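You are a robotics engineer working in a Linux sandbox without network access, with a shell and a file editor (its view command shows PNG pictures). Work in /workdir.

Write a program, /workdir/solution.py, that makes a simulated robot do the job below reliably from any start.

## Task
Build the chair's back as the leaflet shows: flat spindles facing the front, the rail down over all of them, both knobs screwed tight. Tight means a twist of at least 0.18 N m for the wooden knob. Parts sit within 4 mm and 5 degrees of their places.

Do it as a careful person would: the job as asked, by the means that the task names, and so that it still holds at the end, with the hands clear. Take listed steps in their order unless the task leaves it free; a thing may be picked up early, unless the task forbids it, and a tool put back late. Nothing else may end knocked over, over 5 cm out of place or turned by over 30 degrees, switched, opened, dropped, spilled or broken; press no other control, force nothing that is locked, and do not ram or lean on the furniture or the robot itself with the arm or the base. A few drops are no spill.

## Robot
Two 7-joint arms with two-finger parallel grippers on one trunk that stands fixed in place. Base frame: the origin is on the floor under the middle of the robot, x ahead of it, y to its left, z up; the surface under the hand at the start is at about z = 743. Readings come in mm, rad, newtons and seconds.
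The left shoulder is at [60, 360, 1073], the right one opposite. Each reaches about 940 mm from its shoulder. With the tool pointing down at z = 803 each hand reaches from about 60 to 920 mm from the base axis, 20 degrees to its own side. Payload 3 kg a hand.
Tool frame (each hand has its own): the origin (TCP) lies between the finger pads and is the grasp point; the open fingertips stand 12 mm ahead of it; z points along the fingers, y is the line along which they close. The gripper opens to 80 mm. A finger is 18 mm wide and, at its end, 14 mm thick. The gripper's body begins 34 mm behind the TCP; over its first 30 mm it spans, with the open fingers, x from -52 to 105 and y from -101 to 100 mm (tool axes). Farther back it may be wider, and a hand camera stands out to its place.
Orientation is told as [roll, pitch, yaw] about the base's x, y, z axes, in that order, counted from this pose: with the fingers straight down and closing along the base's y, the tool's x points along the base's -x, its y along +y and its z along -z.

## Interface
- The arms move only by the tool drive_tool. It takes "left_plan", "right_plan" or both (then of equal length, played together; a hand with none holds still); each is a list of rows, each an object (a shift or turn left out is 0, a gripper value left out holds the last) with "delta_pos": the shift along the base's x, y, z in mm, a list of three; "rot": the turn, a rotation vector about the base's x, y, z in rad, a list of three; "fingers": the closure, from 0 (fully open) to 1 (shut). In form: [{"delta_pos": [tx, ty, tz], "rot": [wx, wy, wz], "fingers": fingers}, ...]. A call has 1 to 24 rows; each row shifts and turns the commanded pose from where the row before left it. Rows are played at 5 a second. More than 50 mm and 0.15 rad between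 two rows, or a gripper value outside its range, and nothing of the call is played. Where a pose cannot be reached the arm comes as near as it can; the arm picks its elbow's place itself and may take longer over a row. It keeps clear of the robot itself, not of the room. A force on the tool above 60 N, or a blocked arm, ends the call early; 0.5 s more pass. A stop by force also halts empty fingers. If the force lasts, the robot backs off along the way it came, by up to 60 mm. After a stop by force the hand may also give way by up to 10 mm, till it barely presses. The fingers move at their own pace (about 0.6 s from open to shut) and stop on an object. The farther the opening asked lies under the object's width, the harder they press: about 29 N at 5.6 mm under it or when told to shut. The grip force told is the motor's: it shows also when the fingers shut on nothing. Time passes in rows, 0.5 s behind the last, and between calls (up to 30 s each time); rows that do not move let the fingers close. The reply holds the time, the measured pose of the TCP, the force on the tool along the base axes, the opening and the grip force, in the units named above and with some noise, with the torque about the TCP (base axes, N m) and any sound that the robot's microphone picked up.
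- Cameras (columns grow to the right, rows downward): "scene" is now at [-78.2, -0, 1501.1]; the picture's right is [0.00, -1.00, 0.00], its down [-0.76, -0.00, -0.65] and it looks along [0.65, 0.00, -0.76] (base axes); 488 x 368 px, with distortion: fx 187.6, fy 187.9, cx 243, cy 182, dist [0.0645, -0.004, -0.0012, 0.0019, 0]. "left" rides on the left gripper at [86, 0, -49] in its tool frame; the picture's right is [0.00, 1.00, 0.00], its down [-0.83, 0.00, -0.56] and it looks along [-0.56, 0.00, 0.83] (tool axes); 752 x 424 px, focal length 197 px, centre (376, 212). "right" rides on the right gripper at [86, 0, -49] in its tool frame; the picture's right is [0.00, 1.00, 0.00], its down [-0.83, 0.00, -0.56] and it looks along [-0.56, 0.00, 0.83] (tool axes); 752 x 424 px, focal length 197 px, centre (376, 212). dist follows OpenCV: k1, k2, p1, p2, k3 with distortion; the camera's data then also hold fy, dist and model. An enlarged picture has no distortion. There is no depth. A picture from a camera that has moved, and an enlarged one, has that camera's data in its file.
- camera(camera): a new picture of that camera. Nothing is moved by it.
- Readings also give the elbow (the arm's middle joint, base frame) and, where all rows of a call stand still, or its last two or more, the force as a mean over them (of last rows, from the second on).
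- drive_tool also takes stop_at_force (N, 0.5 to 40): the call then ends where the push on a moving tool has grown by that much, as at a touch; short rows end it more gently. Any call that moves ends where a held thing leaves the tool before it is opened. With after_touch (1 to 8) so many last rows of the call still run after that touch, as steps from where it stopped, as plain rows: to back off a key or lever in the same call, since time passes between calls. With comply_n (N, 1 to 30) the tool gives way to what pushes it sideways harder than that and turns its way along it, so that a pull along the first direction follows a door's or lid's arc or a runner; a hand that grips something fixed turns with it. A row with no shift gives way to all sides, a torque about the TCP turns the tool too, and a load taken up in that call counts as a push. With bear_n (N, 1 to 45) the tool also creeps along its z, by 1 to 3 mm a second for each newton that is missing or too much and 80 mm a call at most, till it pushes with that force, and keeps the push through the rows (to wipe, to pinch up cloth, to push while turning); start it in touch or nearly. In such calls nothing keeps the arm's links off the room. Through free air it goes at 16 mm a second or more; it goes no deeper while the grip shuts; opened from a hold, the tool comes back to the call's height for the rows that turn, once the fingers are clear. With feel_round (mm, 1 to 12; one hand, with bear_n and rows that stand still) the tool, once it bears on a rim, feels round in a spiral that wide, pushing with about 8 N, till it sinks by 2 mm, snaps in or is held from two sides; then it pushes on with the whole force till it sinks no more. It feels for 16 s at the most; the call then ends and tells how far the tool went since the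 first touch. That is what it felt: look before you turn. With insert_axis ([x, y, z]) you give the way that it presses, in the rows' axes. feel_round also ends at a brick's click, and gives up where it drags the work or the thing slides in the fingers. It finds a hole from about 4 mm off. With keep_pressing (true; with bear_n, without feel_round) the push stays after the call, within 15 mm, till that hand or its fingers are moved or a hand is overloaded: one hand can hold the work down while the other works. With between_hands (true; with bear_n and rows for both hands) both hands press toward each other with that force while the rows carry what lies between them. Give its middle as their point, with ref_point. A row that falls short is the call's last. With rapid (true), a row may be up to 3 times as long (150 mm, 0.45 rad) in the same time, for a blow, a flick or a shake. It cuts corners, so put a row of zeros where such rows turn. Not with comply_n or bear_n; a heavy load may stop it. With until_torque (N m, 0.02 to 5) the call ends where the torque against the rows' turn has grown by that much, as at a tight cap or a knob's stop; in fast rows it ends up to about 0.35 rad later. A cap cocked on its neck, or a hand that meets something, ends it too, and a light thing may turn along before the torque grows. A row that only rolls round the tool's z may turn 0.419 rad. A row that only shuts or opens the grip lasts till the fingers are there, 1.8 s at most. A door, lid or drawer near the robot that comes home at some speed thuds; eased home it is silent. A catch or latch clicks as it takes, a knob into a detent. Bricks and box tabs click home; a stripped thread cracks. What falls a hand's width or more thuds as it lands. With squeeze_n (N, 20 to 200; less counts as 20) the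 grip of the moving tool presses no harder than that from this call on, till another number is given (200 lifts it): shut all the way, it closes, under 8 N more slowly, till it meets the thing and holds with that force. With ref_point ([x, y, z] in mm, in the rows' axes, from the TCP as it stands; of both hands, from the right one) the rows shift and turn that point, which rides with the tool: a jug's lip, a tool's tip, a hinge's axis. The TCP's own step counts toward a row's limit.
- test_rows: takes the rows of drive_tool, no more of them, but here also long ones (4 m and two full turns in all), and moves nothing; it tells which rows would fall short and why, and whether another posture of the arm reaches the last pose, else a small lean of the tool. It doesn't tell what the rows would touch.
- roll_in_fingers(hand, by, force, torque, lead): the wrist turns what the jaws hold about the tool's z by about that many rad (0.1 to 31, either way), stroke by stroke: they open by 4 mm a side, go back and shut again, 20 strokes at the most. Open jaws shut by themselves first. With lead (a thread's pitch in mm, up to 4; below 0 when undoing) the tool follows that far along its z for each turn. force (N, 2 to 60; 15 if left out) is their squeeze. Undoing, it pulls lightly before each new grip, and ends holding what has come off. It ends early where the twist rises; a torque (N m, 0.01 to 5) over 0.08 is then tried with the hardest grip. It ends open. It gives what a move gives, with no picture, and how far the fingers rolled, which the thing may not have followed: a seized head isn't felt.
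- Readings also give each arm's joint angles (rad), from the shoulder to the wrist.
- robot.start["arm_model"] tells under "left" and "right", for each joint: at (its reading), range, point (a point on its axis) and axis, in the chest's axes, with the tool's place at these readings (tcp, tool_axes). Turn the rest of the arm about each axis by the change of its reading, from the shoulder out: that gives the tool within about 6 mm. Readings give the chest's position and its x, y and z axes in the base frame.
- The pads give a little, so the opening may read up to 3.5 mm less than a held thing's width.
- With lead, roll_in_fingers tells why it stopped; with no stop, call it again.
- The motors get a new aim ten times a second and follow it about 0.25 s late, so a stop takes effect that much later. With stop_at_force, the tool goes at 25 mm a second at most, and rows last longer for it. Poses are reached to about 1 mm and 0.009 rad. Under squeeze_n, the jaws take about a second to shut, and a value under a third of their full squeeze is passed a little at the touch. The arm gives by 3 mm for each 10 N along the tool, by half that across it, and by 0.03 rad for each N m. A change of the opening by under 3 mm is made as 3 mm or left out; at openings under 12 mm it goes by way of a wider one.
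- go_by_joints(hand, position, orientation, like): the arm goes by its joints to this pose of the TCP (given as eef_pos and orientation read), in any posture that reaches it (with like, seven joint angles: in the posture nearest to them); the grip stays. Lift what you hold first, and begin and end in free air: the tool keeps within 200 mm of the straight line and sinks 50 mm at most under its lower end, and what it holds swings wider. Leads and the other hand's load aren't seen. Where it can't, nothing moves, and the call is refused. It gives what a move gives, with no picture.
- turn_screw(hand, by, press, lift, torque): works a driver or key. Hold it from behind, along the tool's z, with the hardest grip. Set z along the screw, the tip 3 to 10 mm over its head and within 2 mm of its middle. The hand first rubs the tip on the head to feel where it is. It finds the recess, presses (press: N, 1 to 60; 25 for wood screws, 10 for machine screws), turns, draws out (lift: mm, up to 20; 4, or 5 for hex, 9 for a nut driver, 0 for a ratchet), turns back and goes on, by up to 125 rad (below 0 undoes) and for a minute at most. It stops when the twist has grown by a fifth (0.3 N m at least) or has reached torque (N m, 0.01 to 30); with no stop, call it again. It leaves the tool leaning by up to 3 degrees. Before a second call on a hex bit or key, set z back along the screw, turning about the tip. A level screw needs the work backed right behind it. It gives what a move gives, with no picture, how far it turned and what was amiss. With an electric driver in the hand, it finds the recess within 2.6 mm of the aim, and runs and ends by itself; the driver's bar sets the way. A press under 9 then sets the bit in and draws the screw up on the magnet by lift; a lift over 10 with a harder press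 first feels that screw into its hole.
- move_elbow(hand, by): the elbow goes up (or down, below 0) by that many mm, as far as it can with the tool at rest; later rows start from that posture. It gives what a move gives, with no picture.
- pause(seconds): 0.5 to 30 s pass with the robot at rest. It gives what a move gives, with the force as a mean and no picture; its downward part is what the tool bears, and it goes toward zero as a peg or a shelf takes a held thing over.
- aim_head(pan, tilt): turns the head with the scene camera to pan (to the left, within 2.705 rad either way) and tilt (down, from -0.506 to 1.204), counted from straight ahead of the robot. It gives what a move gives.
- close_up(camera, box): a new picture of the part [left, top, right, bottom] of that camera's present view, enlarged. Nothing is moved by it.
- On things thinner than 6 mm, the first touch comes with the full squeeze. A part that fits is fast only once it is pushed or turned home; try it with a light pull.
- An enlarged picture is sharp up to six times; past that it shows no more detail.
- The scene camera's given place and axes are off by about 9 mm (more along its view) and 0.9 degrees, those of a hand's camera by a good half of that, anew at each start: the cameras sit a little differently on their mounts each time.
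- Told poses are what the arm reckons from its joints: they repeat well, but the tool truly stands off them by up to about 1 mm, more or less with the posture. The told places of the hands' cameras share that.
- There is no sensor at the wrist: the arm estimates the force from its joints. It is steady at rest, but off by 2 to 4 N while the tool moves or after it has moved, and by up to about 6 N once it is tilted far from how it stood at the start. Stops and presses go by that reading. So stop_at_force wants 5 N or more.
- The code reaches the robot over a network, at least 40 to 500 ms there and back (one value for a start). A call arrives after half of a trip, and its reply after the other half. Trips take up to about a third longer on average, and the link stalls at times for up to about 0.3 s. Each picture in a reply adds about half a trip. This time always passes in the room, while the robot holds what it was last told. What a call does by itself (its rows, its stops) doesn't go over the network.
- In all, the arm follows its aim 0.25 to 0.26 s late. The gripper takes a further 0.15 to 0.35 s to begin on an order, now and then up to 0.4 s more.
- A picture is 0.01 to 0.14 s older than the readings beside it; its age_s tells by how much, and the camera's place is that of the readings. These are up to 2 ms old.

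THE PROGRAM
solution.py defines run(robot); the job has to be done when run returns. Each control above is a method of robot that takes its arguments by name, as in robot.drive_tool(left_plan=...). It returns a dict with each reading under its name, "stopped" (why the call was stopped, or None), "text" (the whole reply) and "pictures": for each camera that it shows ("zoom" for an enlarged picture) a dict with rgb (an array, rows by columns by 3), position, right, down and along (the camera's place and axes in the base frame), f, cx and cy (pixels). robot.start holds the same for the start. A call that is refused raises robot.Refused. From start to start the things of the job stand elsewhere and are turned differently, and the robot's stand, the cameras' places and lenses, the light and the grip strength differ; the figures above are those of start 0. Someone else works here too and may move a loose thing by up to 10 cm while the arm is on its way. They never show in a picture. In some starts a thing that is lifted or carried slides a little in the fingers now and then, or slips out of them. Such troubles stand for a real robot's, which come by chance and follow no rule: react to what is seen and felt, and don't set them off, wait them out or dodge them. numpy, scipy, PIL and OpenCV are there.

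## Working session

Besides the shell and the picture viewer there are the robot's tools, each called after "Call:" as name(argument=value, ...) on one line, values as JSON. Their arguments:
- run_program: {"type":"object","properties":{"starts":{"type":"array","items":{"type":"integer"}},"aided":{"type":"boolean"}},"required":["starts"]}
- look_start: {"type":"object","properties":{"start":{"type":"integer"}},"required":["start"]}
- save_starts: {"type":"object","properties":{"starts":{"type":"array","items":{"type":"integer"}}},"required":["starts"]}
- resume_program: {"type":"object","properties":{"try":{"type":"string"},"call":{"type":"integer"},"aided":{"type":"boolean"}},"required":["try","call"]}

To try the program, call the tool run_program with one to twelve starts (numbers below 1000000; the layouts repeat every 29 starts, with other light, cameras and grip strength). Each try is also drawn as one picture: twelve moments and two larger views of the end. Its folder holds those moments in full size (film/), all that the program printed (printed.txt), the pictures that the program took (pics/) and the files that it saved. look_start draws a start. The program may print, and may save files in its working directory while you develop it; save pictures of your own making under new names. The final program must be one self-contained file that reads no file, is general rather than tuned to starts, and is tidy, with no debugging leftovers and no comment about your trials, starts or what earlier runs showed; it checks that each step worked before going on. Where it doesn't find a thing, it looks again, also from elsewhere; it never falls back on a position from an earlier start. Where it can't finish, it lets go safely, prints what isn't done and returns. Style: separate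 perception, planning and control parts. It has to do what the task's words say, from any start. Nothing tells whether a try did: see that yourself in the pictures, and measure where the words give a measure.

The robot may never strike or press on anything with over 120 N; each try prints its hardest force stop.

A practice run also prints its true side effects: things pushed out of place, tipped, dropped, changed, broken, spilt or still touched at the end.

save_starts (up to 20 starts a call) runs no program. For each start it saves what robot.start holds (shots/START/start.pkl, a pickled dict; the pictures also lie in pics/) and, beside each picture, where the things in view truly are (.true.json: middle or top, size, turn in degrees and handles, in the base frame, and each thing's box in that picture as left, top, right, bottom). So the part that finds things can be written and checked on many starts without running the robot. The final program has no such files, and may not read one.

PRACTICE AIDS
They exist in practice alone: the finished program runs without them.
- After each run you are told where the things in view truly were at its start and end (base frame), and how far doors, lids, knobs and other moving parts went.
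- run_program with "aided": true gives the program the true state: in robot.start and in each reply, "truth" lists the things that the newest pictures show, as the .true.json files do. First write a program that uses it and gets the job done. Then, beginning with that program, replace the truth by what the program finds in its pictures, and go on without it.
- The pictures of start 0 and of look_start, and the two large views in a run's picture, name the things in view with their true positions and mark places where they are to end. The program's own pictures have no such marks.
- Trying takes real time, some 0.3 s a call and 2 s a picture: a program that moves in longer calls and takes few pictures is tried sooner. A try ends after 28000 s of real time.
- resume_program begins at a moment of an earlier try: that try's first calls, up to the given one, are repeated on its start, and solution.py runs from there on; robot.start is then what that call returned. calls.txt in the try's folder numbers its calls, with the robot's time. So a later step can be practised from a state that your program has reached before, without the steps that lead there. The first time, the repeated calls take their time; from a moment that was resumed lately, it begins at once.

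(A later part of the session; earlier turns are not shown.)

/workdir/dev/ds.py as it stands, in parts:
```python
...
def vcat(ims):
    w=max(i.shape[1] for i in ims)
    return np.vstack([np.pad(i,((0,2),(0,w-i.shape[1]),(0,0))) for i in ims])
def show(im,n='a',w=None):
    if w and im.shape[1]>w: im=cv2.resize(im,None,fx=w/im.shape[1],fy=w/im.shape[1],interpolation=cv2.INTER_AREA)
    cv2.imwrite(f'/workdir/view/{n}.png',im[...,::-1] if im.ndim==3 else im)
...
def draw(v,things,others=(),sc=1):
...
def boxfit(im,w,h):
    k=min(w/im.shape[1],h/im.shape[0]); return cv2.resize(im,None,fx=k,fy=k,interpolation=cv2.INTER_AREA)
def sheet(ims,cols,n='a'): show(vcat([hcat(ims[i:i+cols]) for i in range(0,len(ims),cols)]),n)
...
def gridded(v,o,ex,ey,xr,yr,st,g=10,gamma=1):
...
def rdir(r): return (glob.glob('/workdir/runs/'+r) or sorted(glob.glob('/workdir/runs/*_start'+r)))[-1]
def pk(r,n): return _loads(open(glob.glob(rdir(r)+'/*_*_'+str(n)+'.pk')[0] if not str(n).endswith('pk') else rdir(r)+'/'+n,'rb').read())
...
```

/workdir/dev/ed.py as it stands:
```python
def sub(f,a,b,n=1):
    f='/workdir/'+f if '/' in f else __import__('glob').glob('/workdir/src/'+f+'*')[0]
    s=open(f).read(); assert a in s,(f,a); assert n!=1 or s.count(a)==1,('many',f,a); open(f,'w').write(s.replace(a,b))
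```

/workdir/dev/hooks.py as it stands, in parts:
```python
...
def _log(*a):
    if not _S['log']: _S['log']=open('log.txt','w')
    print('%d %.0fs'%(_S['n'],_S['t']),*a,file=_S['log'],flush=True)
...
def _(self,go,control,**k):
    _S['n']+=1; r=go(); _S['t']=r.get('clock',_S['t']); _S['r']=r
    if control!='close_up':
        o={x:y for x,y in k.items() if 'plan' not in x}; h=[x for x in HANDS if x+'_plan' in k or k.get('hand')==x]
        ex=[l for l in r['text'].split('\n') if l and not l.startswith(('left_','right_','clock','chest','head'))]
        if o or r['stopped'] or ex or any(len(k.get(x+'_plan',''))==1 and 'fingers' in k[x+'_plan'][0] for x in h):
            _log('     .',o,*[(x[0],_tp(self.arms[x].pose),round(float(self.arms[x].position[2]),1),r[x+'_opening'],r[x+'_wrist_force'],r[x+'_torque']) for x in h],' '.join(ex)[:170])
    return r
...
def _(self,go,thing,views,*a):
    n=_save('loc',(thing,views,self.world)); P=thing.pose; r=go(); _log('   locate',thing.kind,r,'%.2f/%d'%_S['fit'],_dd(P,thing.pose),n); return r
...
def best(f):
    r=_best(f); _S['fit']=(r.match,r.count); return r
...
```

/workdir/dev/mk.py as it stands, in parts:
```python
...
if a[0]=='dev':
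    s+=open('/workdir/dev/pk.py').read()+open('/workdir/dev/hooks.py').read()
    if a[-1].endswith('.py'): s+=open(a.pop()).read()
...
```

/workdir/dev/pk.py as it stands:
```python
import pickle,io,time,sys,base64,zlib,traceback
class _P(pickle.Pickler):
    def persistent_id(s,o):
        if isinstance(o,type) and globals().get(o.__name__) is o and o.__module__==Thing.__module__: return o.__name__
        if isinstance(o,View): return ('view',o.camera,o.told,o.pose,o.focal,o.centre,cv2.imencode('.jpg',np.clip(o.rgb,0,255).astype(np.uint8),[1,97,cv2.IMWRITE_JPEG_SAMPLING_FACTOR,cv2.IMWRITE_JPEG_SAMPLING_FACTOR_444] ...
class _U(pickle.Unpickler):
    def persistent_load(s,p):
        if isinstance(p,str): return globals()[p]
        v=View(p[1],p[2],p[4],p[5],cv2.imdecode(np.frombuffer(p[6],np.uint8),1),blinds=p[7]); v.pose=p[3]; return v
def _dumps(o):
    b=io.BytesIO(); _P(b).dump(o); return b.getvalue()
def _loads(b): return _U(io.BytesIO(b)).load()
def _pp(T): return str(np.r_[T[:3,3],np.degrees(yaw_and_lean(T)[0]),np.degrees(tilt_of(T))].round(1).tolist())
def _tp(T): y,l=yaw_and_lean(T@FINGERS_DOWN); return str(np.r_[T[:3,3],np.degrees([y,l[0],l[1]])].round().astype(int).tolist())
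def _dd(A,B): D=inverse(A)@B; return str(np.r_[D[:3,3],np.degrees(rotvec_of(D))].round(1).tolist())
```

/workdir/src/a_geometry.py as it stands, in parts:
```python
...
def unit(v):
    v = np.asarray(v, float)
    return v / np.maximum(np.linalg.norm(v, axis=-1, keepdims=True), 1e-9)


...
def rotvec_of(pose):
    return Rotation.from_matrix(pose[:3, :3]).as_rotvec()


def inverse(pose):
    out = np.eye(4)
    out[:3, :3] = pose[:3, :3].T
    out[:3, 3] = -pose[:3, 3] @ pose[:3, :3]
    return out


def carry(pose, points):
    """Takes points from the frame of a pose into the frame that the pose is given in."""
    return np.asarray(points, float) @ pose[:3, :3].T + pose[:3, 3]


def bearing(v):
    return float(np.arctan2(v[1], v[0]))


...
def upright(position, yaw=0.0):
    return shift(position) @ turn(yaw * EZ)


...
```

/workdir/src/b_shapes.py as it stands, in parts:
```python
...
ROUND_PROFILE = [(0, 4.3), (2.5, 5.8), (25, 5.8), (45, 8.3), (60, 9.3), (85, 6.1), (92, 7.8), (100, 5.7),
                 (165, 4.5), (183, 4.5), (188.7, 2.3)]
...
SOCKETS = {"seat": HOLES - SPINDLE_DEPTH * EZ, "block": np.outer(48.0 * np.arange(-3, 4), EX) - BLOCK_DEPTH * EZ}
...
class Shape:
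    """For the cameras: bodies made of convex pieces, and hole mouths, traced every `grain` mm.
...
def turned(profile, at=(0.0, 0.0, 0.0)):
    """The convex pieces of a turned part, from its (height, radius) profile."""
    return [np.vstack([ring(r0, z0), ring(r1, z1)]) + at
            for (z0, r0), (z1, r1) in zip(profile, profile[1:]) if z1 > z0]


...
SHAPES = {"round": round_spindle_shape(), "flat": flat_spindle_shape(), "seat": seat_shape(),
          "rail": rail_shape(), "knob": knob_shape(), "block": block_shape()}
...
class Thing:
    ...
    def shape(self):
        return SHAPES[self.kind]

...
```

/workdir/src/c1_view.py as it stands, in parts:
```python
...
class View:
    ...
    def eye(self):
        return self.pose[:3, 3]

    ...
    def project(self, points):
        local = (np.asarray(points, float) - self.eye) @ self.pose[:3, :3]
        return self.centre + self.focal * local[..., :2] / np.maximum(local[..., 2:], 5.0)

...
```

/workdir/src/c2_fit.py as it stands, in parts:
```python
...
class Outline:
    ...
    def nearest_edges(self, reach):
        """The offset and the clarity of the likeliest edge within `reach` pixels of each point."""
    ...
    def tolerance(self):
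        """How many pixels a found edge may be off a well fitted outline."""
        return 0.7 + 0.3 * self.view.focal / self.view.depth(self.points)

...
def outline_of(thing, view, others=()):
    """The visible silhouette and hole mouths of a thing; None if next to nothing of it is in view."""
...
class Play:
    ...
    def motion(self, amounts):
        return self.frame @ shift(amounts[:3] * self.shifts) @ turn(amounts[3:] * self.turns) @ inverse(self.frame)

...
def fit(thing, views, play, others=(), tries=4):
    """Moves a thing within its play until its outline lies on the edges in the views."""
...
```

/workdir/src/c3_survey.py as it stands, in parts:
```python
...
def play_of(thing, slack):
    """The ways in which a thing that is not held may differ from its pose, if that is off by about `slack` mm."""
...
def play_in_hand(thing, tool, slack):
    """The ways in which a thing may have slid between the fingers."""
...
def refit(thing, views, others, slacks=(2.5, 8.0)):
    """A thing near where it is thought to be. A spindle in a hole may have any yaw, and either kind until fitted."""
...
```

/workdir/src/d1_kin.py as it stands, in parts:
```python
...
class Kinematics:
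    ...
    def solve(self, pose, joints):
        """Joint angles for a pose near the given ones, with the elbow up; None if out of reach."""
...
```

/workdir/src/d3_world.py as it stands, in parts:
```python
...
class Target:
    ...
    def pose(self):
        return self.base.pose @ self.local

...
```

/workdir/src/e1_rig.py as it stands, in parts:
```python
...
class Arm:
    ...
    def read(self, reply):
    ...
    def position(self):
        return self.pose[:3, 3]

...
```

```bash
cd /workdir; cat runs/012_start3/printed.txt; cut -c1-210 runs/012_start3/log.txt | sed -n 1,62p; tail -1 runs/012_start3/log.txt
```

```text
1 2s      . {} ('l', '[439, 320, 1250, 0, 0, 0]', 1250.5, 80.0, [-1.0, 1.2, 0.3], [0.03, -0.18, 0.0]) ('r', '[439, -321, 1250, 0, 0, 0]', 1249.8, 80.0, [-0.2, -1.0, -1.1], [0.18, 0.12, 0.01]) left joints allow 
6 6s      . {} ('l', '[359, 373, 1150, -64, 0, 14]', 1150.0, 80.0, [-0.4, 0.1, 0.6], [0.05, -0.06, 0.11]) ('r', '[359, -27, 1150, 64, 0, 14]', 1149.9, 80.0, [-2.2, -2.4, -0.7], [0.26, -0.09, 0.1]) left joints a
9 9s      . {} ('l', '[360, 373, 1090, -7, 0, 0]', 1089.9, 80.0, [-0.1, 1.5, -0.5], [-0.07, -0.05, 0.0]) ('r', '[360, -27, 1090, 7, 0, 0]', 1089.9, 80.0, [1.4, -2.5, -0.3], [0.26, 0.38, 0.08]) left joints allow
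12 12s      . {} ('l', '[417, 373, 1119, -79, 0, -29]', 1119.2, 80.0, [-0.6, 0.8, -0.4], [0.1, -0.12, 0.02]) ('r', '[416, -26, 1120, 79, 0, -28]', 1120.0, 80.0, [-0.4, -2.5, -0.6], [0.22, 0.27, 0.03]) left join
15 15s      . {} ('l', '[456, 372, 1090, -159, 0, 0]', 1090.2, 80.0, [-0.6, -0.9, 0.8], [0.09, -0.07, 0.04]) ('r', '[456, -27, 1090, 159, 0, 0]', 1089.7, 80.0, [-0.2, -2.2, -0.3], [0.11, 0.12, 0.15]) left joint
18 18s      . {} ('l', '[396, 372, 1130, -96, 29, -6]', 1129.6, 80.0, [-1.7, -1.3, 0.0], [0.42, -0.15, 0.08]) ('r', '[396, -27, 1130, 96, -28, -6]', 1129.8, 80.0, [0.1, -0.4, -0.6], [0.23, 0.22, 0.01]) left joi
20 18s    calibrate True (13, 0.6) [460.0, 165.4, 778.3, 6.2, 0.0] cal_020_1.pk
21 24s      . {} ('l', '[439, 320, 1251, 0, 0, 0]', 1250.7, 80.0, [-1.4, 1.5, 1.0], [-0.19, -0.12, -0.08]) ('r', '[439, -321, 1250, 0, 0, 0]', 1249.8, 80.0, [-1.5, 0.6, -0.6], [0.01, 0.02, -0.13]) left joints a
30 29s      . {} ('l', '[419, 600, 1190, -63, 0, -12]', 1189.7, 80.0, [-0.6, 0.6, -0.3], [0.16, -0.03, -0.16]) ('r', '[419, -600, 1190, 63, 0, -11]', 1189.6, 80.0, [2.2, 0.2, -0.4], [-0.04, 0.48, 0.19]) left jo
40 29s    stock True missing [] sel bll ros0 ros1 ros2 ros3 fls4 fls5 knl knl ral fll stock_040_2.pk 17cpu
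40 29s     se[459.8, 165.8, 778.3, 6.1, 0.0] bl[475.6, -238.3, 778.4, 6.7, 0.0] kn[372.3, 407.2, 743.6, 0.0, 0.0] kn[513.9, 371.3, 744.5, 0.0, 0.0] ra[480.5, 308.7, 743.8, -1.6, 0.0] fl[790.3, -334.6, 749.9, -1
40 29s TAKE right flat loose None None [787, -287, 756, 94, 0, 0] at 48 w 11.6
41 54s      . {} ('r', '[787, -287, 876, 94, 0, 0]', 875.8, 23.7, [-0.5, 0.1, -1.2], [0.09, 0.02, 0.09]) right joints allow a turn about the tool's z of: [4.014, -2.269]
43 54s    locate flat True 0.71/174 [-0.4, -0.8, -0.0, 0.0, -0.2, -0.0] loc_043_3.pk
44 57s      . {} ('r', '[787, -287, 786, 94, 0, 0]', 786.2, 23.7, [1.7, -0.8, 0.2], [0.16, 0.3, 0.1]) right joints allow a turn about the tool's z of: [4.014, -2.443]
45 59s      . {'stop_at_force': 10} ('r', '[787, -287, 755, 94, 0, 0]', 755.3, 23.9, [-1.5, 1.5, 2.9], [0.02, 0.08, 0.23]) right joints allow a turn about the tool's z of: [4.014, -2.443]
46 60s      . {} ('r', '[787, -287, 755, 94, 0, 0]', 755.3, 10.9, [-0.9, 0.8, 3.0], [0.07, -0.11, 0.2]) right joints allow a turn about the tool's z of: [4.014, -2.443]
47 61s      . {} ('r', '[786, -287, 799, 94, 0, 0]', 798.6, 10.9, [-1.4, -2.2, -2.0], [0.32, -0.1, -0.13]) right joints allow a turn about the tool's z of: [4.014, -2.443]
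47 61s HANDOVER right [480, -48, 1066, 90, 0, -45] [480, 48, 1154, -90, 0, -45]
48 65s      . {} ('r', '[479, -48, 1066, 90, 0, -45]', 1066.0, 10.9, [1.7, -0.8, 0.3], [0.08, 0.23, 0.08]) right joints allow a turn about the tool's z of: [3.84, -1.92]
51 65s    inhand flat True 0.74/332 [0.1, -1.0, 0.5, 0.1, -0.0, 2.2] 3 hand_051_4.pk
52 67s      . {} ('r', '[478, -50, 1066, 89, -2, -45]', 1066.3, 10.9, [-0.8, -0.5, -1.6], [0.18, 0.34, -0.03]) right joints allow a turn about the tool's z of: [3.84, -1.92]
53 70s      . {} ('l', '[477, 85, 1192, -90, 0, -45]', 1192.1, 29.8, [0.0, 1.6, -0.5], [0.15, 0.05, -0.05]) left joints allow a turn about the tool's z of: [3.316, -3.665]
56 70s    inhand flat True 0.69/338 [-0.6, 0.1, 0.1, 0.0, 0.1, 0.3] 3 hand_056_5.pk
57 72s      . {} ('l', '[477, 69, 1176, -90, 0, -45]', 1176.2, 29.8, [0.8, 2.1, -0.9], [0.21, 0.18, -0.2]) left joints allow a turn about the tool's z of: [3.316, -3.665]
58 74s      . {'stop_at_force': 10} ('l', '[478, 46, 1153, -90, 0, -45]', 1152.9, 29.8, [-0.5, 1.7, -0.1], [0.23, 0.05, -0.01]) left joints allow a turn about the tool's z of: [3.316, -3.665]
59 75s      . {} ('l', '[478, 46, 1153, -90, 0, -45]', 1153.0, 9.2, [-0.1, 1.0, -0.3], [0.26, 0.04, 0.0]) left joints allow a turn about the tool's z of: [3.316, -3.665]
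60 76s      . {} ('r', '[478, -49, 1066, 89, -2, -45]', 1066.1, 44.9, [1.6, 0.0, -0.1], [0.05, 0.45, 0.16]) right joints allow a turn about the tool's z of: [3.84, -1.92]
61 77s      . {} ('r', '[476, -92, 1108, 89, -2, -45]', 1108.2, 44.9, [-0.3, -1.7, -2.1], [0.43, 0.27, 0.06]) right joints allow a turn about the tool's z of: [3.84, -3.316]
61 77s PUT left flat fitted 3 [460, 166, 931, -84, 0, 0] 931.3
62 80s      . {} ('r', '[418, -601, 1189, 63, 0, -11]', 1189.1, 44.9, [-0.7, -2.0, -0.6], [0.28, 0.24, 0.07]) right joints allow a turn about the tool's z of: [3.84, -2.967]
63 82s      . {} ('l', '[459, 165, 972, -84, 0, 0]', 972.4, 9.2, [-0.7, 0.3, -0.3], [0.1, -0.04, -0.09]) left joints allow a turn about the tool's z of: [2.793, -2.967]
65 82s    locate seat True 0.77/303 [0.1, 0.0, 0.1, 0.0, 0.0, -0.1] loc_065_6.pk
65 82s    inhand flat True 0.75/118 [0.2, 0.8, -0.9, -1.1, -0.1, -0.4] 1 hand_065_7.pk
66 84s      . {} ('l', '[459, 170, 963, -83, 0, -1]', 962.8, 9.2, [-0.1, -0.4, 0.3], [0.19, -0.07, 0.02]) left joints allow a turn about the tool's z of: [3.316, -3.142]
67 86s      . {'stop_at_force': 12} ('l', '[459, 169, 930, -83, 0, -1]', 930.3, 9.2, [-0.2, -0.1, 2.1], [0.16, -0.1, -0.01]) left joints allow a turn about the tool's z of: [2.618, -2.967]
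68 87s      . {} ('l', '[458, 170, 929, -83, 0, -1]', 928.9, 30.2, [0.0, -0.3, -0.2], [0.14, -0.02, 0.04]) left joints allow a turn about the tool's z of: [2.618, -2.967]
69 88s      . {} ('l', '[458, 170, 980, -83, 0, -1]', 979.8, 30.2, [-1.1, 1.0, -0.5], [0.03, -0.05, 0.02]) left joints allow a turn about the tool's z of: [3.316, -3.142]
71 88s    locate flat True 0.73/95 [-0.4, 2.9, -0.3, 0.8, 0.3, -9.3] loc_071_8.pk
71 88s    -> standing [460.7, 163.0, 754.0, 176.7, 0.8]
71 88s TAKE left flat standing seat 3 [460, 165, 931, -78, 0, 0] at 177 w 9.0
72 90s      . {} ('l', '[459, 165, 981, -78, 0, 0]', 981.0, 30.2, [-1.1, 1.3, -1.5], [-0.03, 0.03, -0.02]) left joints allow a turn about the tool's z of: [3.491, -2.967]
74 90s    locate flat True 0.74/90 [-0.2, 0.0, -0.1, 0.1, 0.1, 1.9] loc_074_9.pk
75 91s      . {} ('l', '[459, 165, 964, -77, 0, 0]', 963.5, 30.2, [-0.8, 0.5, 0.7], [0.1, -0.07, 0.03]) left joints allow a turn about the tool's z of: [3.491, -2.967]
76 93s      . {'stop_at_force': 10} ('l', '[459, 165, 931, -77, 0, 0]', 931.1, 30.2, [-0.8, 0.0, 1.2], [0.21, -0.18, 0.21]) left joints allow a turn about the tool's z of: [2.793, -2.967]
77 94s      . {} ('l', '[459, 165, 931, -77, 0, 0]', 931.1, 9.0, [-0.7, -0.1, 1.2], [0.22, -0.19, 0.21]) left joints allow a turn about the tool's z of: [2.793, -2.967]
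78 96s      . {} ('l', '[459, 165, 976, -77, 0, 0]', 975.9, 9.0, [-0.9, 0.3, -0.9], [0.18, -0.19, -0.03]) left joints allow a turn about the tool's z of: [3.491, -2.967]
78 96s PUT left flat fitted 5 [548, 165, 931, -69, 0, 1] 931.4
79 97s      . {} ('l', '[548, 164, 972, -69, 0, 1]', 971.9, 9.0, [-0.1, 0.0, -0.3], [0.07, -0.02, -0.02]) left joints allow a turn about the tool's z of: [2.793, -2.793]
81 97s    locate seat True 0.81/279 [-0.1, -0.8, -0.3, 0.0, 0.0, 0.1] loc_081_10.pk
81 97s    inhand flat True 0.81/127 [1.6, -2.8, -1.5, -1.4, -0.5, -2.7] 1 hand_081_11.pk
82 98s      . {} ('l', '[548, 166, 963, -66, 0, -1]', 963.3, 9.0, [-1.5, 1.2, 1.1], [-0.02, -0.21, -0.01]) left joints allow a turn about the tool's z of: [2.793, -2.793]
83 100s      . {'stop_at_force': 12} ('l', '[548, 165, 931, -66, 0, -1]', 930.9, 9.0, [-1.0, 0.6, 3.2], [0.05, -0.06, 0.12]) left joints allow a turn about the tool's z of: [2.793, -2.967]
84 102s      . {} ('l', '[548, 166, 930, -66, 0, -1]', 930.0, 30.0, [-1.5, 0.9, 1.1], [-0.02, -0.18, 0.15]) left joints allow a turn about the tool's z of: [2.793, -2.967]
85 102s      . {} ('l', '[547, 166, 980, -66, 0, -1]', 979.9, 30.0, [-1.2, 2.6, -0.3], [-0.11, -0.14, -0.03]) left joints allow a turn about the tool's z of: [2.793, -2.793]
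87 102s    locate flat True 0.79/93 [-0.9, 1.5, -0.1, 0.6, 0.2, 1.8] loc_087_12.pk
87 102s    -> fitted [549.5, 163.1, 753.9, -172.1, 0.6]
87 102s TAKE right flat standing block 5 [570, -227, 930, -5, 0, 0] at 177 w 9.0
88 107s      . {} ('l', '[419, 599, 1190, -63, 0, -12]', 1189.8, 30.0, [-0.4, -0.3, 1.0], [0.19, 0.03, -0.02]) left joints allow a turn about the tool's z of: [2.967, -3.84]
89 110s      . {} ('r', '[569, -229, 980, -5, 0, 0]', 980.0, 30.0, [-1.4, -0.7, -0.5], [0.24, 0.05, 0.03]) right joints allow a turn about the tool's z of: [1.745, -4.014]
91 110s    locate block True 0.74/40 [-0.7, -0.2, -0.0, 0.0, 0.0, 0.1] loc_091_13.pk
91 110s    locate flat True 0.74/71 [-1.5, -2.4, -0.2, -0.2, 0.4, 2.0] loc_091_14.pk
399 610s END sel bll rof rof rof rof flf flf knt knt raf flf real 1101 cpu 51
```

View /workdir/runs/012_start3/film.png

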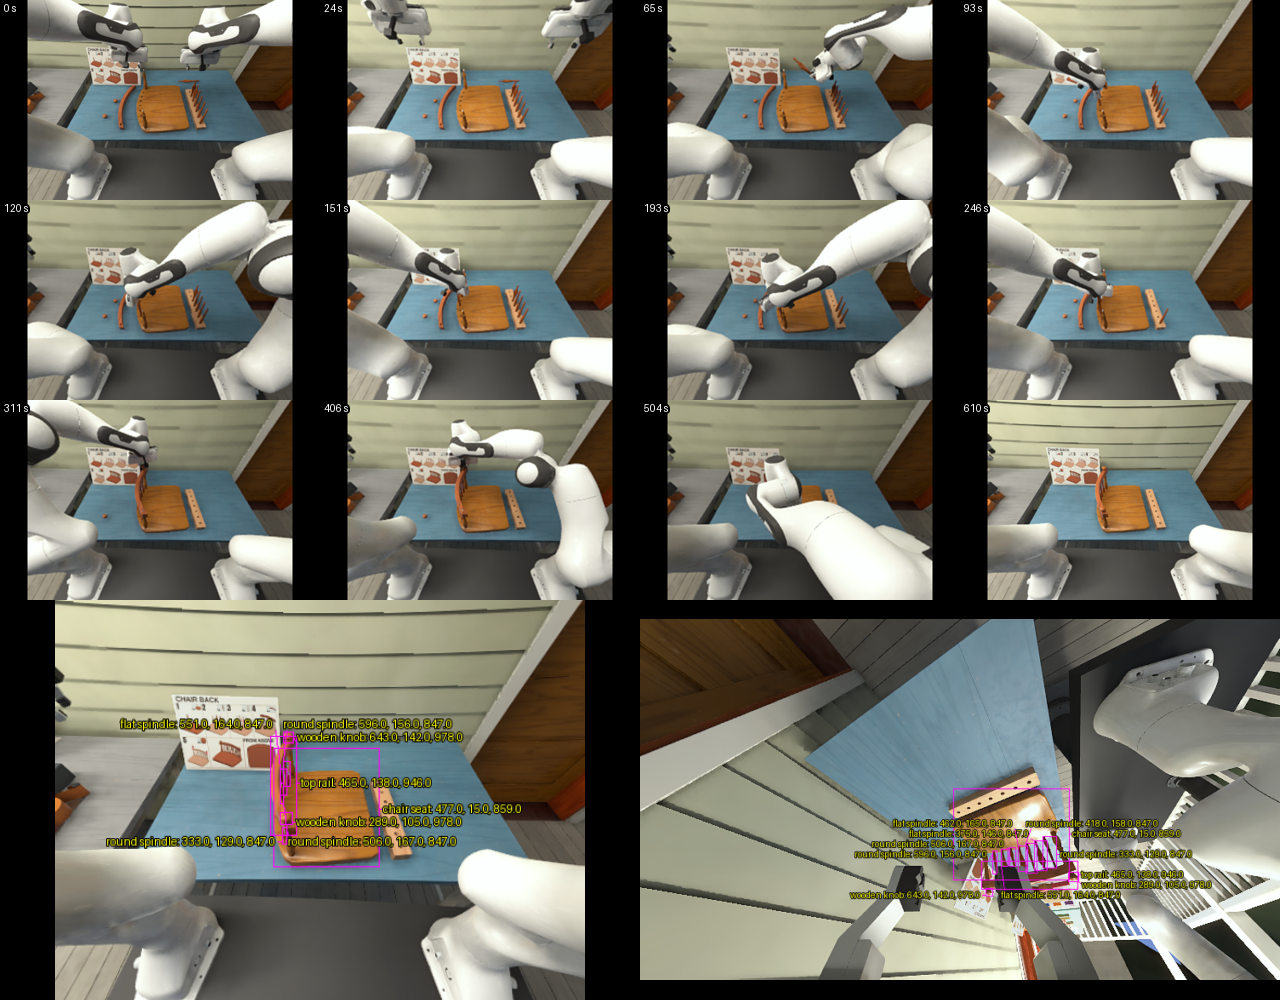

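```bash
cd /workdir && python3 - <<'EOF'
exec(open('dev/ed.py').read())
sub('dev/hooks.py',"('left_','right_','clock','chest','head')","('left_','right_','clock','chest','head','left joints','right joints')")
sub('dev/hooks.py',"""_log('     .',o,*[(x[0],_tp(self.arms[x].pose),round(float(self.arms[x].position[2]),1),r[x+'_opening'],r[x+'_wrist_force'],r[x+'_torque']) for x in h],' '.join(ex)[:170])""",
"""_log('     .',*[x[:4] for x in o],*[('%s%s z%.1f o%s F%s T%s'%(x[0],_tp(self.arms[x].pose),self.arms[x].position[2],r[x+'_opening'],[round(f) for f in r[x+'_wrist_force']],r[x+'_torque'][2])).replace(', ',',') for x in h],' '.join(ex)[:150])""")
EOF
cat > dev/lg.sh <<'EOF'
#!/bin/bash
# lg.sh run from to [grep -v pattern]
d=$(ls -d /workdir/runs/$1 /workdir/runs/*_start$1 2>/dev/null | tail -1)
awk -v a=${2:-0} -v b=${3:-9999} '$1>=a && $1<=b' $d/log.txt | grep -Ev "${4:-zzz}" | sed -E 's/(left|right) joints allow[^]]*]//; s/ +/ /g; s/, /,/g; s/[a-z]+_[0-9]+_([0-9]+).pk/#\1/; s/^([0-9]+) [0-9]+s/\1/' | cut -c1-190
EOF
chmod +x dev/lg.sh; dev/lg.sh 0 40 75 '\{\}'; dev/lg.sh 3 87 135 '     \. '
cat > dev/v.py <<'EOF'
# v.py run k... : redo the fits of saved looks and draw them
exec(open('/workdir/dev/ds.py').read())
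def redo(r,k):
    d=pk(r,k); th,vs,w=d[:3]
    f=best(fit(th,vs,play_in_hand(th,d[3],s),w.things) for s in (2,7)) if len(d)>3 else refit(th,vs,[t for t in w.things if t is not th])
    return f,th,vs,w
def crop(v,t,others,W,H,m=25):
    im=draw(v,[t],others,2); p=v.project(t.points)*2
    if v.camera!='scene': p=np.array(im.shape[1::-1])-p
    lo=np.clip(p.min(0)-m*2,0,np.array(im.shape[1::-1])-10).astype(int); hi=np.maximum(p.max(0)+m*2,lo+10).astype(int); return boxfit(im[lo[1]:hi[1],lo[0]:hi[0]],W,H)
if __name__=='__main__':
    import os; ims=[]; r=None
    for k in sys.argv[1:]:
        if r is None or ':' in k: r=k.strip(':'); continue
        f,th,vs,w=redo(r,k); print(r,k,f.thing.kind,round(f.match,2),f.count,_dd(th.pose,f.thing.pose))
        ims+=[crop(v,f.thing,[t for t in w.things if t is not th],*eval(os.environ.get('S','600,700,60'))) for v in vs]
    sheet(ims,int(os.environ.get('C',6)))
EOF
python3 dev/v.py 0 4 6 3: 7 8
```

```text
40 stock True missing [] sel bll ros0 ros1 ros2 ros3 fls4 fls5 fls6 knl knl ral #2 13cpu
40 se[486.3,148.4,778.1,4.9,0.0] bl[601.6,-284.5,778.3,12.8,0.0] kn[389.2,404.6,743.4,0.0,0.0] kn[612.7,407.0,744.0,0.0,0.0] ra[501.2,298.1,743.9,2.3,0.0]
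40 TAKE right flat standing block 6 [741,-253,929,19,0,0] at 177 w 9.0
43 locate block True 0.73/29 [-0.7,-0.6,-0.0,0.0,0.0,0.0] #3
43 locate flat True 0.76/83 [0.2,3.2,0.0,0.2,0.1,6.7] #4
45 . {'stop_at_force': 10} ('r','[744,-252,930,26,0,0]',929.8,30.1,[-1.9,-0.7,2.2],[0.19,-0.11,0.07]) 
47 PUT right flat fitted 1 [399,131,931,80,0,0] 931.1
50 locate seat True 0.83/217 [-0.6,-0.2,0.3,0.0,0.0,0.1] #5
50 inhand flat True 0.69/130 [-2.3,-2.0,0.7,-1.1,0.5,3.2] 1 #6
52 . {'stop_at_force': 12} ('r','[401,129,930,77,0,-1]',929.5,9.0,[-0.9,-1.8,5.2],[0.1,0.12,0.11]) 
56 locate flat True 0.76/90 [2.3,2.8,-0.5,1.2,-0.3,-1.1] #7
56 -> standing [400.9,133.3,753.9,4.0,1.3]
56 TAKE left flat standing seat 1 [400,129,931,49,0,0] at 177 w 9.0
60 locate flat True 0.70/88 [1.0,-0.6,0.0,-0.8,-0.0,66.2] #8
60 TAKE left flat standing seat 1 [400,131,931,-5,0,0] at 177 w 9.0
63 locate flat True 0.88/87 [-2.5,1.0,0.7,-0.5,0.9,-72.0] #9
63 TAKE left flat standing seat 1 [399,131,932,58,0,0] at 177 w 9.0
66 locate flat True 0.71/92 [1.6,2.9,-0.3,1.0,-0.4,2.1] #10
68 . {'stop_at_force': 10} ('l','[400,130,932,60,0,-1]',931.6,30.4,[1.2,1.0,1.2],[-0.18,0.09,0.09]) 
70 PUT left flat fitted 3 [486,148,931,65,0,0] 931.4
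73 locate seat True 0.85/188 [1.6,1.2,-0.7,0.0,0.0,-0.2] #11
73 inhand flat True 0.71/128 [-1.6,0.3,-5.9,-2.9,2.0,-2.5] 1 #12
87 locate flat True 0.79/93 [-0.9,1.5,-0.1,0.6,0.2,1.8] #12
87 -> fitted [549.5,163.1,753.9,-172.1,0.6]
87 TAKE right flat standing block 5 [570,-227,930,-5,0,0] at 177 w 9.0
91 locate block True 0.74/40 [-0.7,-0.2,-0.0,0.0,0.0,0.1] #13
91 locate flat True 0.74/71 [-1.5,-2.4,-0.2,-0.2,0.4,2.0] #14
95 PUT right flat fitted 1 [373,146,931,81,0,0] 931.1
98 locate seat True 0.86/225 [0.2,0.3,-0.3,0.0,0.0,-0.1] #15
98 inhand flat True 0.75/124 [-0.4,-1.2,-1.4,0.8,-0.3,2.0] 1 #16
104 locate flat True 0.81/99 [-0.8,-2.5,-0.2,-0.9,0.2,4.5] #17
104 -> standing [374.1,148.7,753.7,-169.4,0.9]
104 TAKE left flat standing seat 1 [374,146,931,-34,0,0] at 177 w 9.0
108 locate flat True 0.80/89 [-1.1,3.9,-0.1,1.3,0.4,-7.5] #18
112 PUT left flat fitted 3 [460,165,931,-39,-1,0] 930.8
115 locate seat True 0.78/208 [0.4,-0.1,0.2,0.0,0.0,-0.0] #19
115 inhand flat True 0.80/117 [2.8,-1.8,-2.0,-0.9,-1.2,-0.5] 1 #20
121 locate seat True 0.80/205 [0.1,0.1,0.1,0.0,0.0,-0.0] #21
121 inhand flat True 0.80/120 [2.1,0.1,0.0,-0.1,-0.9,-0.7] 1 #22
127 locate flat True 0.80/94 [-2.3,1.6,-0.2,0.6,0.9,-0.8] #23
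127 -> fitted [463.0,164.2,753.9,-174.7,1.0]
127 TAKE right flat standing block 4 [522,-233,931,-26,0,0] at 177 w 9.0
131 locate block True 0.85/73 [-0.2,0.6,-0.1,0.0,0.0,-0.1] #24
131 locate flat True 0.76/97 [0.2,-3.4,-0.1,-0.8,-0.1,4.0] #25
135 PUT right flat fitted 1 [374,146,931,81,0,0] 931.1
0 4 flat 0.77 82 [0.3, 2.9, 0.1, 0.1, 0.1, 9.1]
0 6 flat 0.77 129 [-2.1, -1.4, -0.9, -1.0, 0.4, 4.3]
3 7 flat 0.77 120 [0.2, 0.9, -1.6, -1.6, -0.1, 0.1]
3 8 flat 0.73 96 [-0.3, 2.6, -0.3, 0.7, 0.2, -9.5]
```

View /workdir/view/a.png

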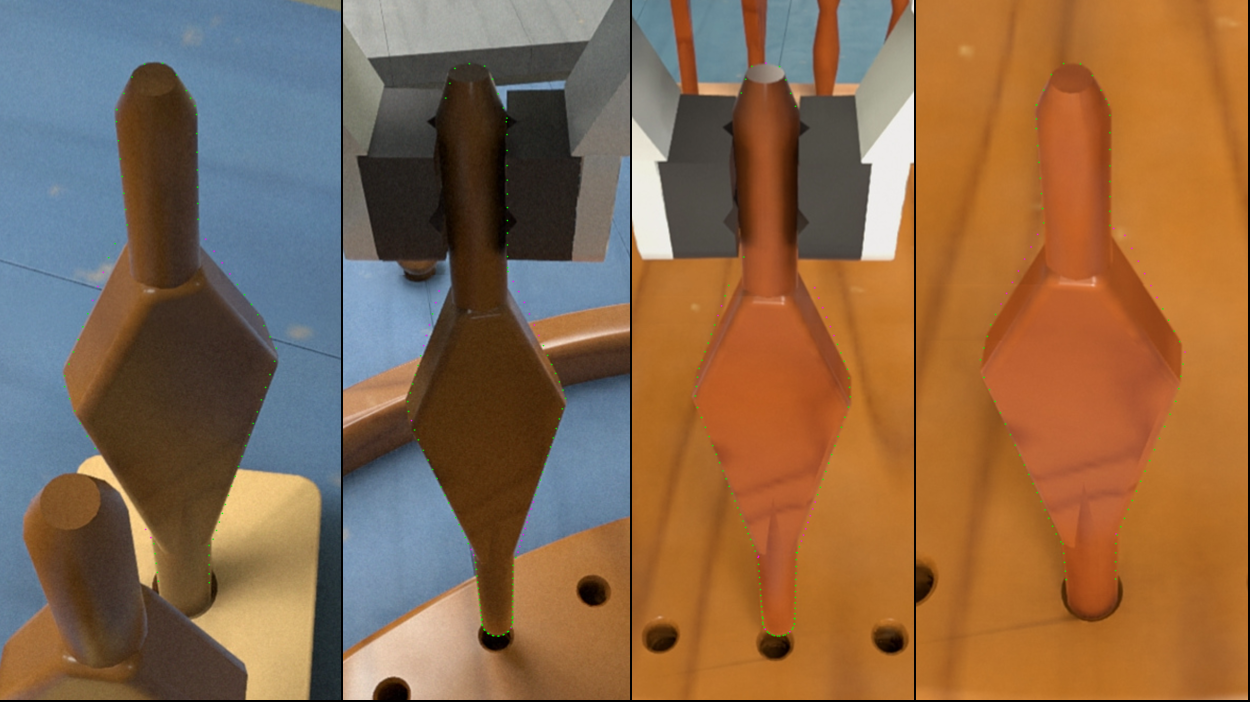

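```bash
cd /workdir && cat > dev/t4.py <<'EOF'
__name__='x'
exec(open('/workdir/dev/v.py').read())
ims=[]
for k in (3,4,5):
    f,th,vs,w=redo('3',k); P=f.thing.pose
    for v in vs:
        d=carry(inverse(P),v.eye)-(0,0,125); a=bearing(d); print(k,v.camera,d,np.degrees(a),v.focal/np.linalg.norm(d))
        ex=P[:3,:3]@(-np.sin(a),np.cos(a),0)
        if k==3 or v.camera!='right': ims.append(gridded(v,P[:3,3],P[:3,2],ex,(-6,196),(-19,19),0.125,gamma=.8))
show(vcat(ims))
EOF
python3 dev/t4.py
```

```text
3 right [   0.51  172.57 -167.47] 89.83062139522185 3.652799449697513
4 left [  92.42 -402.74  555.03] -77.07556990538859 1.5311796348188673
4 right [   2.11   51.9  -168.57] 87.67738194841975 1.505711083043046
4 scene [573.55 250.47 260.89] 23.59049564695669 1.704580061130423
5 left [  4.49 -89.19 160.67] -87.11814301770961 2.9000352489523036
5 right [   2.38   52.12 -168.66] 87.38453018081684 1.7055494553569912
5 scene [562.09 268.55 266.23] 25.537261279616146 1.955548425663256
```

View /workdir/view/a.png

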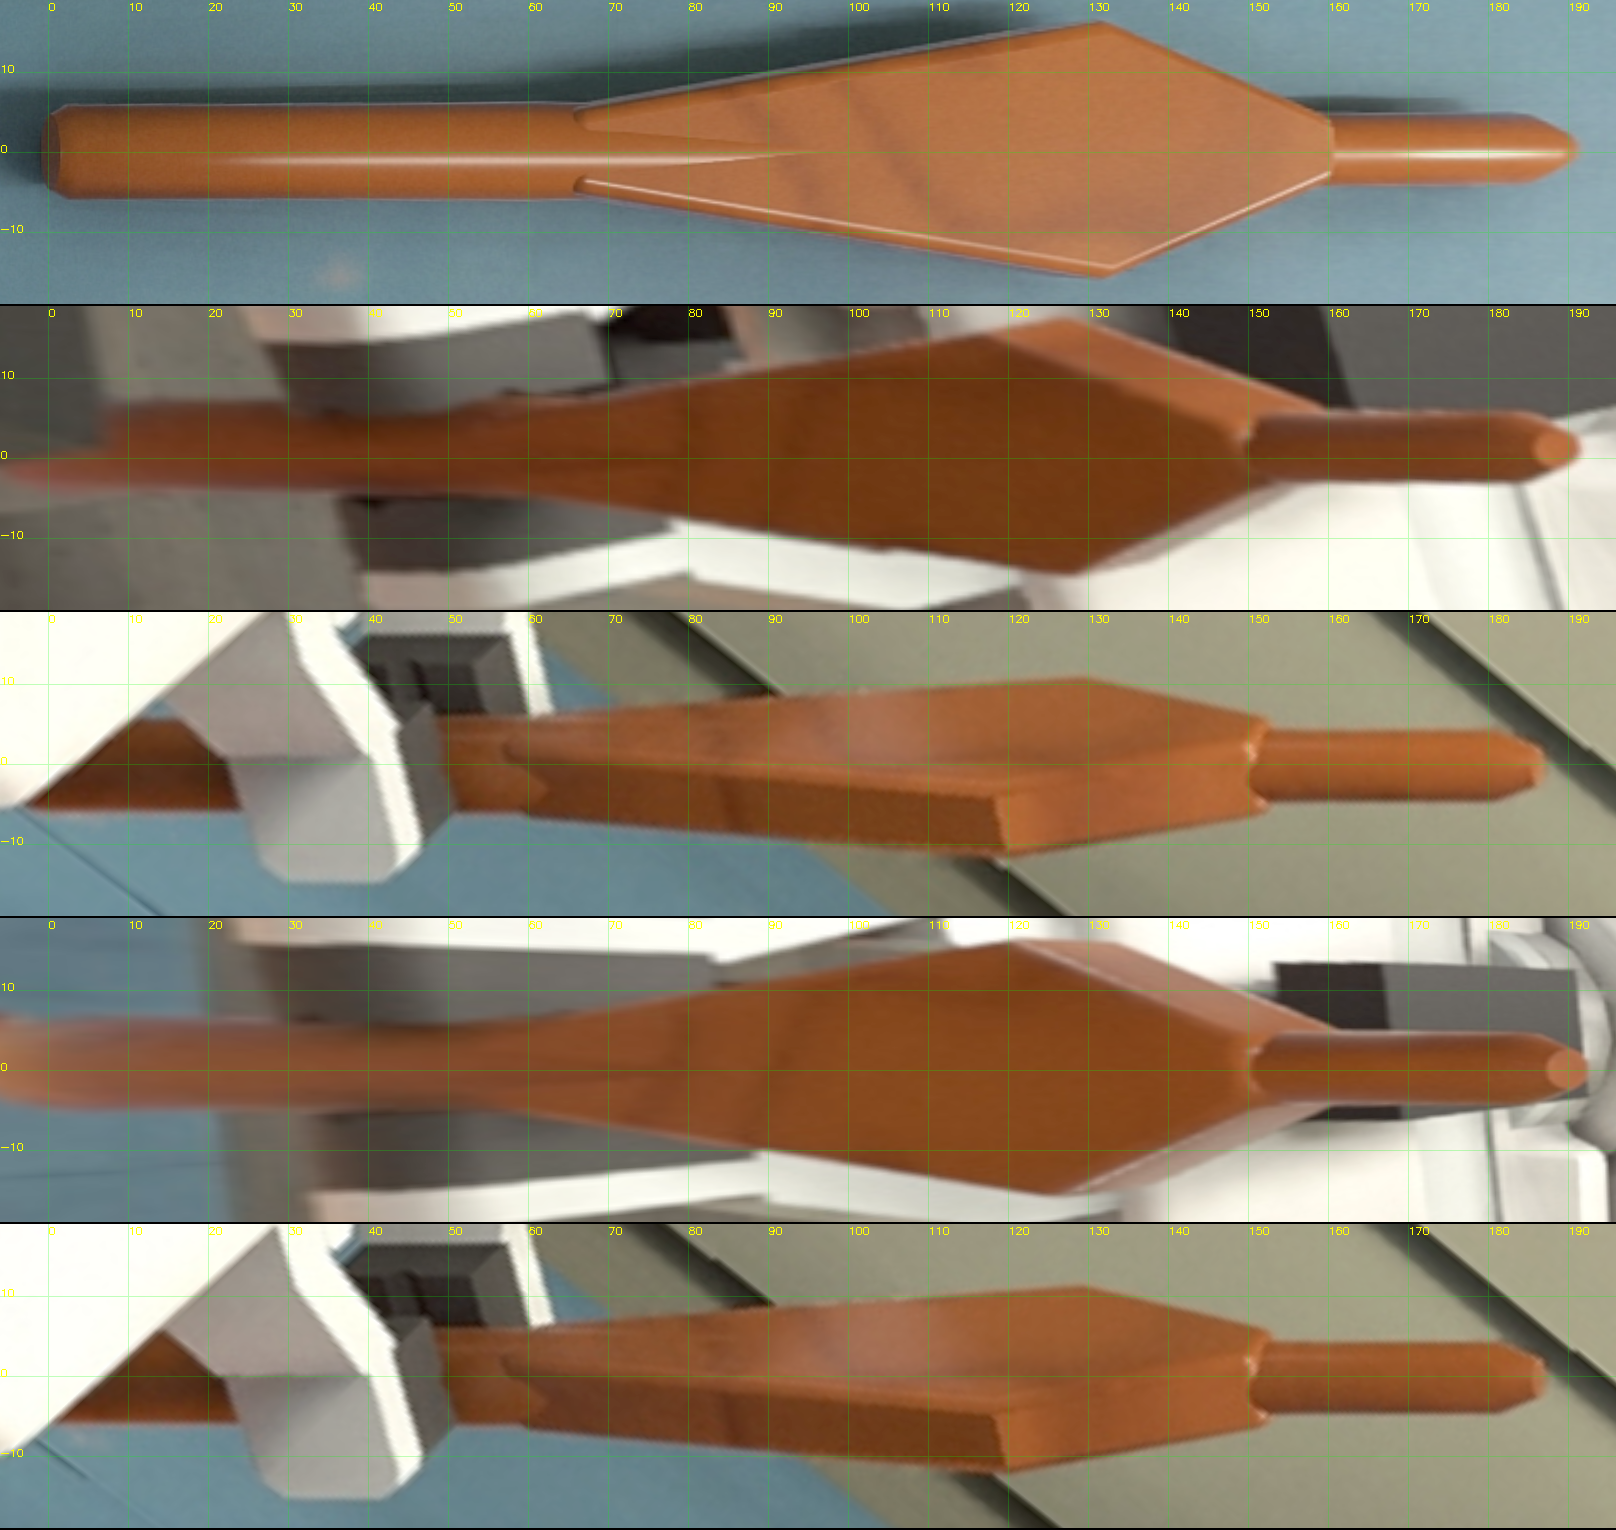

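```bash
cd /workdir && cat > dev/ba.py <<'EOF'
__name__='x'
exec(open('/workdir/dev/v.py').read())
def flat(p):
    w0,w1,z1,w2,z2,t,bi,bd,rt,zt,rtip,L,rs,zc,rc=p
    paddle=np.array([(s*(x-i),y,z-i*(z==z2)) for x,z in ((w0,62),(w1,z1),(w2,z2)) for s in(-1,1) for i,y in((bi,-t),(0,bd-t),(0,t-bd),(bi,t))])
    return turned([(0,rc),(zc,rs),(64,rs)])+[paddle]+turned([(152,rt),(zt,rt),(L,rtip)])
def prof(p): return turned(list(zip(np.r_[0,p[1::2]],p[0::2])))
M={'flat':(flat,[5.3,16,126,4.4,154,5.3,1,1,4.5,183,2.3,188.7,5.8,2.5,4.3]),'round':(prof,np.ravel(ROUND_PROFILE)[1:]),'knob':(prof,np.ravel([(0, 11.2), (3, 11.2), (5.5, 9), (13, 15.4), (21, 14.4), (28, 5)])[1:])}
kind=sys.argv[1]; mk,p=M[kind]; p=np.array(p,float); p0=p.copy()
def sd(v,pieces,P,px):
    out=[]
    for pc in pieces:
        q=v.project(carry(P,pc)); q=q[cv2.convexHull(q.astype(np.float32),returnPoints=False).ravel()]; n=unit((np.roll(q,-1,0)-q)[:,::-1]*(1,-1))
        out.append((px@n.T-(q*n).sum(1)).max(1))
    return np.min(out,0)
D=[]
for r in sys.argv[2:]:
    for f in sorted(glob.glob(rdir(r)+'/[lh][oa]*_*.pk'))[:70 if r=='012_start0' else 999]:
        d=_loads(open(f,'rb').read()); th=d[0]
        if th.kind!=kind: continue
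        if len(d)>3: pl=play_in_hand(th,d[3],3)
        else:
            if th.base and kind!='knob' and th.place is not None: th.pose=upright(carry(th.base.pose,SOCKETS[th.base.kind][th.place]),bearing(th.pose[:3,0]))
            pl=play_of(th,.5 if th.base and kind!='knob' else 2.5)
        for v in d[1]:
            if v.camera!='scene': D.append([th,v,d[2].things,pl])
print(len(D))
for it in range(4):
    S=SHAPES[kind]; SHAPES[kind]=Shape([mk(p)],S.boxes,S.balls,grain=1.0); H=np.eye(len(p))*1.0; g=(p-p0)*1.0; ms=[]; rr=[]
    for th,v,ot,pl in D:
        f=fit(th,[v],pl,ot,2); ms.append(f.match)
        if f.match<.62: continue
        o=outline_of(f.thing,v,[t for t in ot if t is not th]); tol=o.tolerance(); off,cl=o.nearest_edges(4*tol); ok=cl>.25
        px=(v.project(o.points)+off[:,None]*o.normals)[ok]; tol=tol[ok]*.5
        X=inverse(pl.frame)@f.thing.pose@inverse(th.pose)@pl.frame; a=np.r_[X[:3,3],rotvec_of(X)]/np.maximum(np.r_[pl.shifts,pl.turns],1e-3)
        R=lambda a,p:sd(v,mk(p),pl.motion(a)@th.pose,px)/tol
        r=R(a,p); Ja=np.stack([(R(a+.01*e,p)-r)*100 for e in np.eye(6)],1); Jp=np.stack([(R(a,p+.01*e)-r)*100 for e in np.eye(len(p))],1)
        w=.1/(1+(r/1.5)**2)**2; A=(Ja.T*w)@Ja+np.eye(6); B=(Ja.T*w)@Jp; rr.append(np.median(abs(r))/2)
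        H+=(Jp.T*w)@Jp-B.T@np.linalg.solve(A,B); g+=(Jp.T*w)@r-B.T@np.linalg.solve(A,(Ja.T*w)@r+a)
    p=p-1.3*np.linalg.solve(H,g); print(np.percentile(ms,[10,50,90]),round(np.mean(rr),2),p)
print(np.sqrt(np.diag(np.linalg.inv(H))))
EOF
export OMP_NUM_THREADS=1; python3 dev/ba.py flat 012_start3 012_start0 > /tmp/a.txt & (python3 dev/ba.py round 012_start3; python3 dev/ba.py knob 012_start3); wait; cat /tmp/a.txt
```

```text
13
[0.92 0.94 0.95] 0.21 [  4.3    2.23   5.89  25.31   5.8   45.29   8.29  61.09   9.42  85.09   6.05  91.86   7.94  99.69   5.74 164.94   4.51 183.31   4.59 188.58   2.43]
[0.92 0.96 0.96] 0.18 [  4.3    2.15   5.94  25.28   5.77  45.25   8.28  61.06   9.44  84.97   6.03  91.74   7.93  99.79   5.74 164.95   4.51 183.24   4.58 188.47   2.41]
[0.92 0.96 0.96] 0.17 [  4.3    2.1    5.94  25.28   5.75  45.25   8.28  61.12   9.44  84.99   6.02  91.82   7.93  99.76   5.74 164.95   4.5  183.3    4.58 188.54   2.41]
[0.92 0.96 0.96] 0.18 [  4.3    2.11   5.94  25.31   5.75  45.24   8.28  61.12   9.44  85.     6.02  91.76   7.93  99.78   5.74 164.95   4.51 183.26   4.58 188.49   2.41]
[1.   0.83 0.17 0.91 0.16 0.95 0.13 0.56 0.05 0.84 0.18 0.47 0.05 0.74 0.06 0.97 0.05 0.5  0.07 0.43 0.17]
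12
[0.82 0.9  0.93] 0.29 [11.09  3.03 11.06  5.53  8.96 13.53 15.42 21.42 14.33 28.23  5.65]
[0.86 0.9  0.93] 0.24 [11.09  2.97 10.89  5.56  8.93 13.91 15.41 21.54 14.27 28.24  5.86]
[0.87 0.91 0.95] 0.23 [11.09  2.94 10.85  5.59  8.88 14.17 15.41 21.57 14.24 28.22  5.92]
[0.87 0.92 0.95] 0.22 [11.08  2.95 10.85  5.56  8.92 14.42 15.43 21.6  14.23 28.22  5.94]
[0.11 0.99 0.36 0.93 0.88 0.23 0.06 0.19 0.08 0.44 0.67]
58
[0.85 0.9  0.93] 0.24 [  5.01  15.95 126.53   4.18 154.3    5.32   0.92   0.96   4.52 183.01   2.28 188.58   5.83   3.15   4.09]
[0.85 0.92 0.94] 0.23 [  4.92  15.94 126.59   4.04 154.31   5.34   0.88   0.93   4.53 183.     2.3  188.4    5.85   3.23   4.15]
[0.86 0.91 0.95] 0.23 [  4.87  15.95 126.53   3.98 154.25   5.35   0.79   0.89   4.54 182.88   2.35 188.2    5.87   3.19   4.33]
[0.86 0.92 0.95] 0.23 [  4.87  15.97 126.51   3.94 154.33   5.27   0.67   0.8    4.54 182.91   2.37 188.15   5.89   3.15   4.47]
[0.06 0.04 0.26 0.14 0.37 0.17 0.23 0.18 0.02 0.27 0.09 0.25 0.02 0.44 0.41]
```

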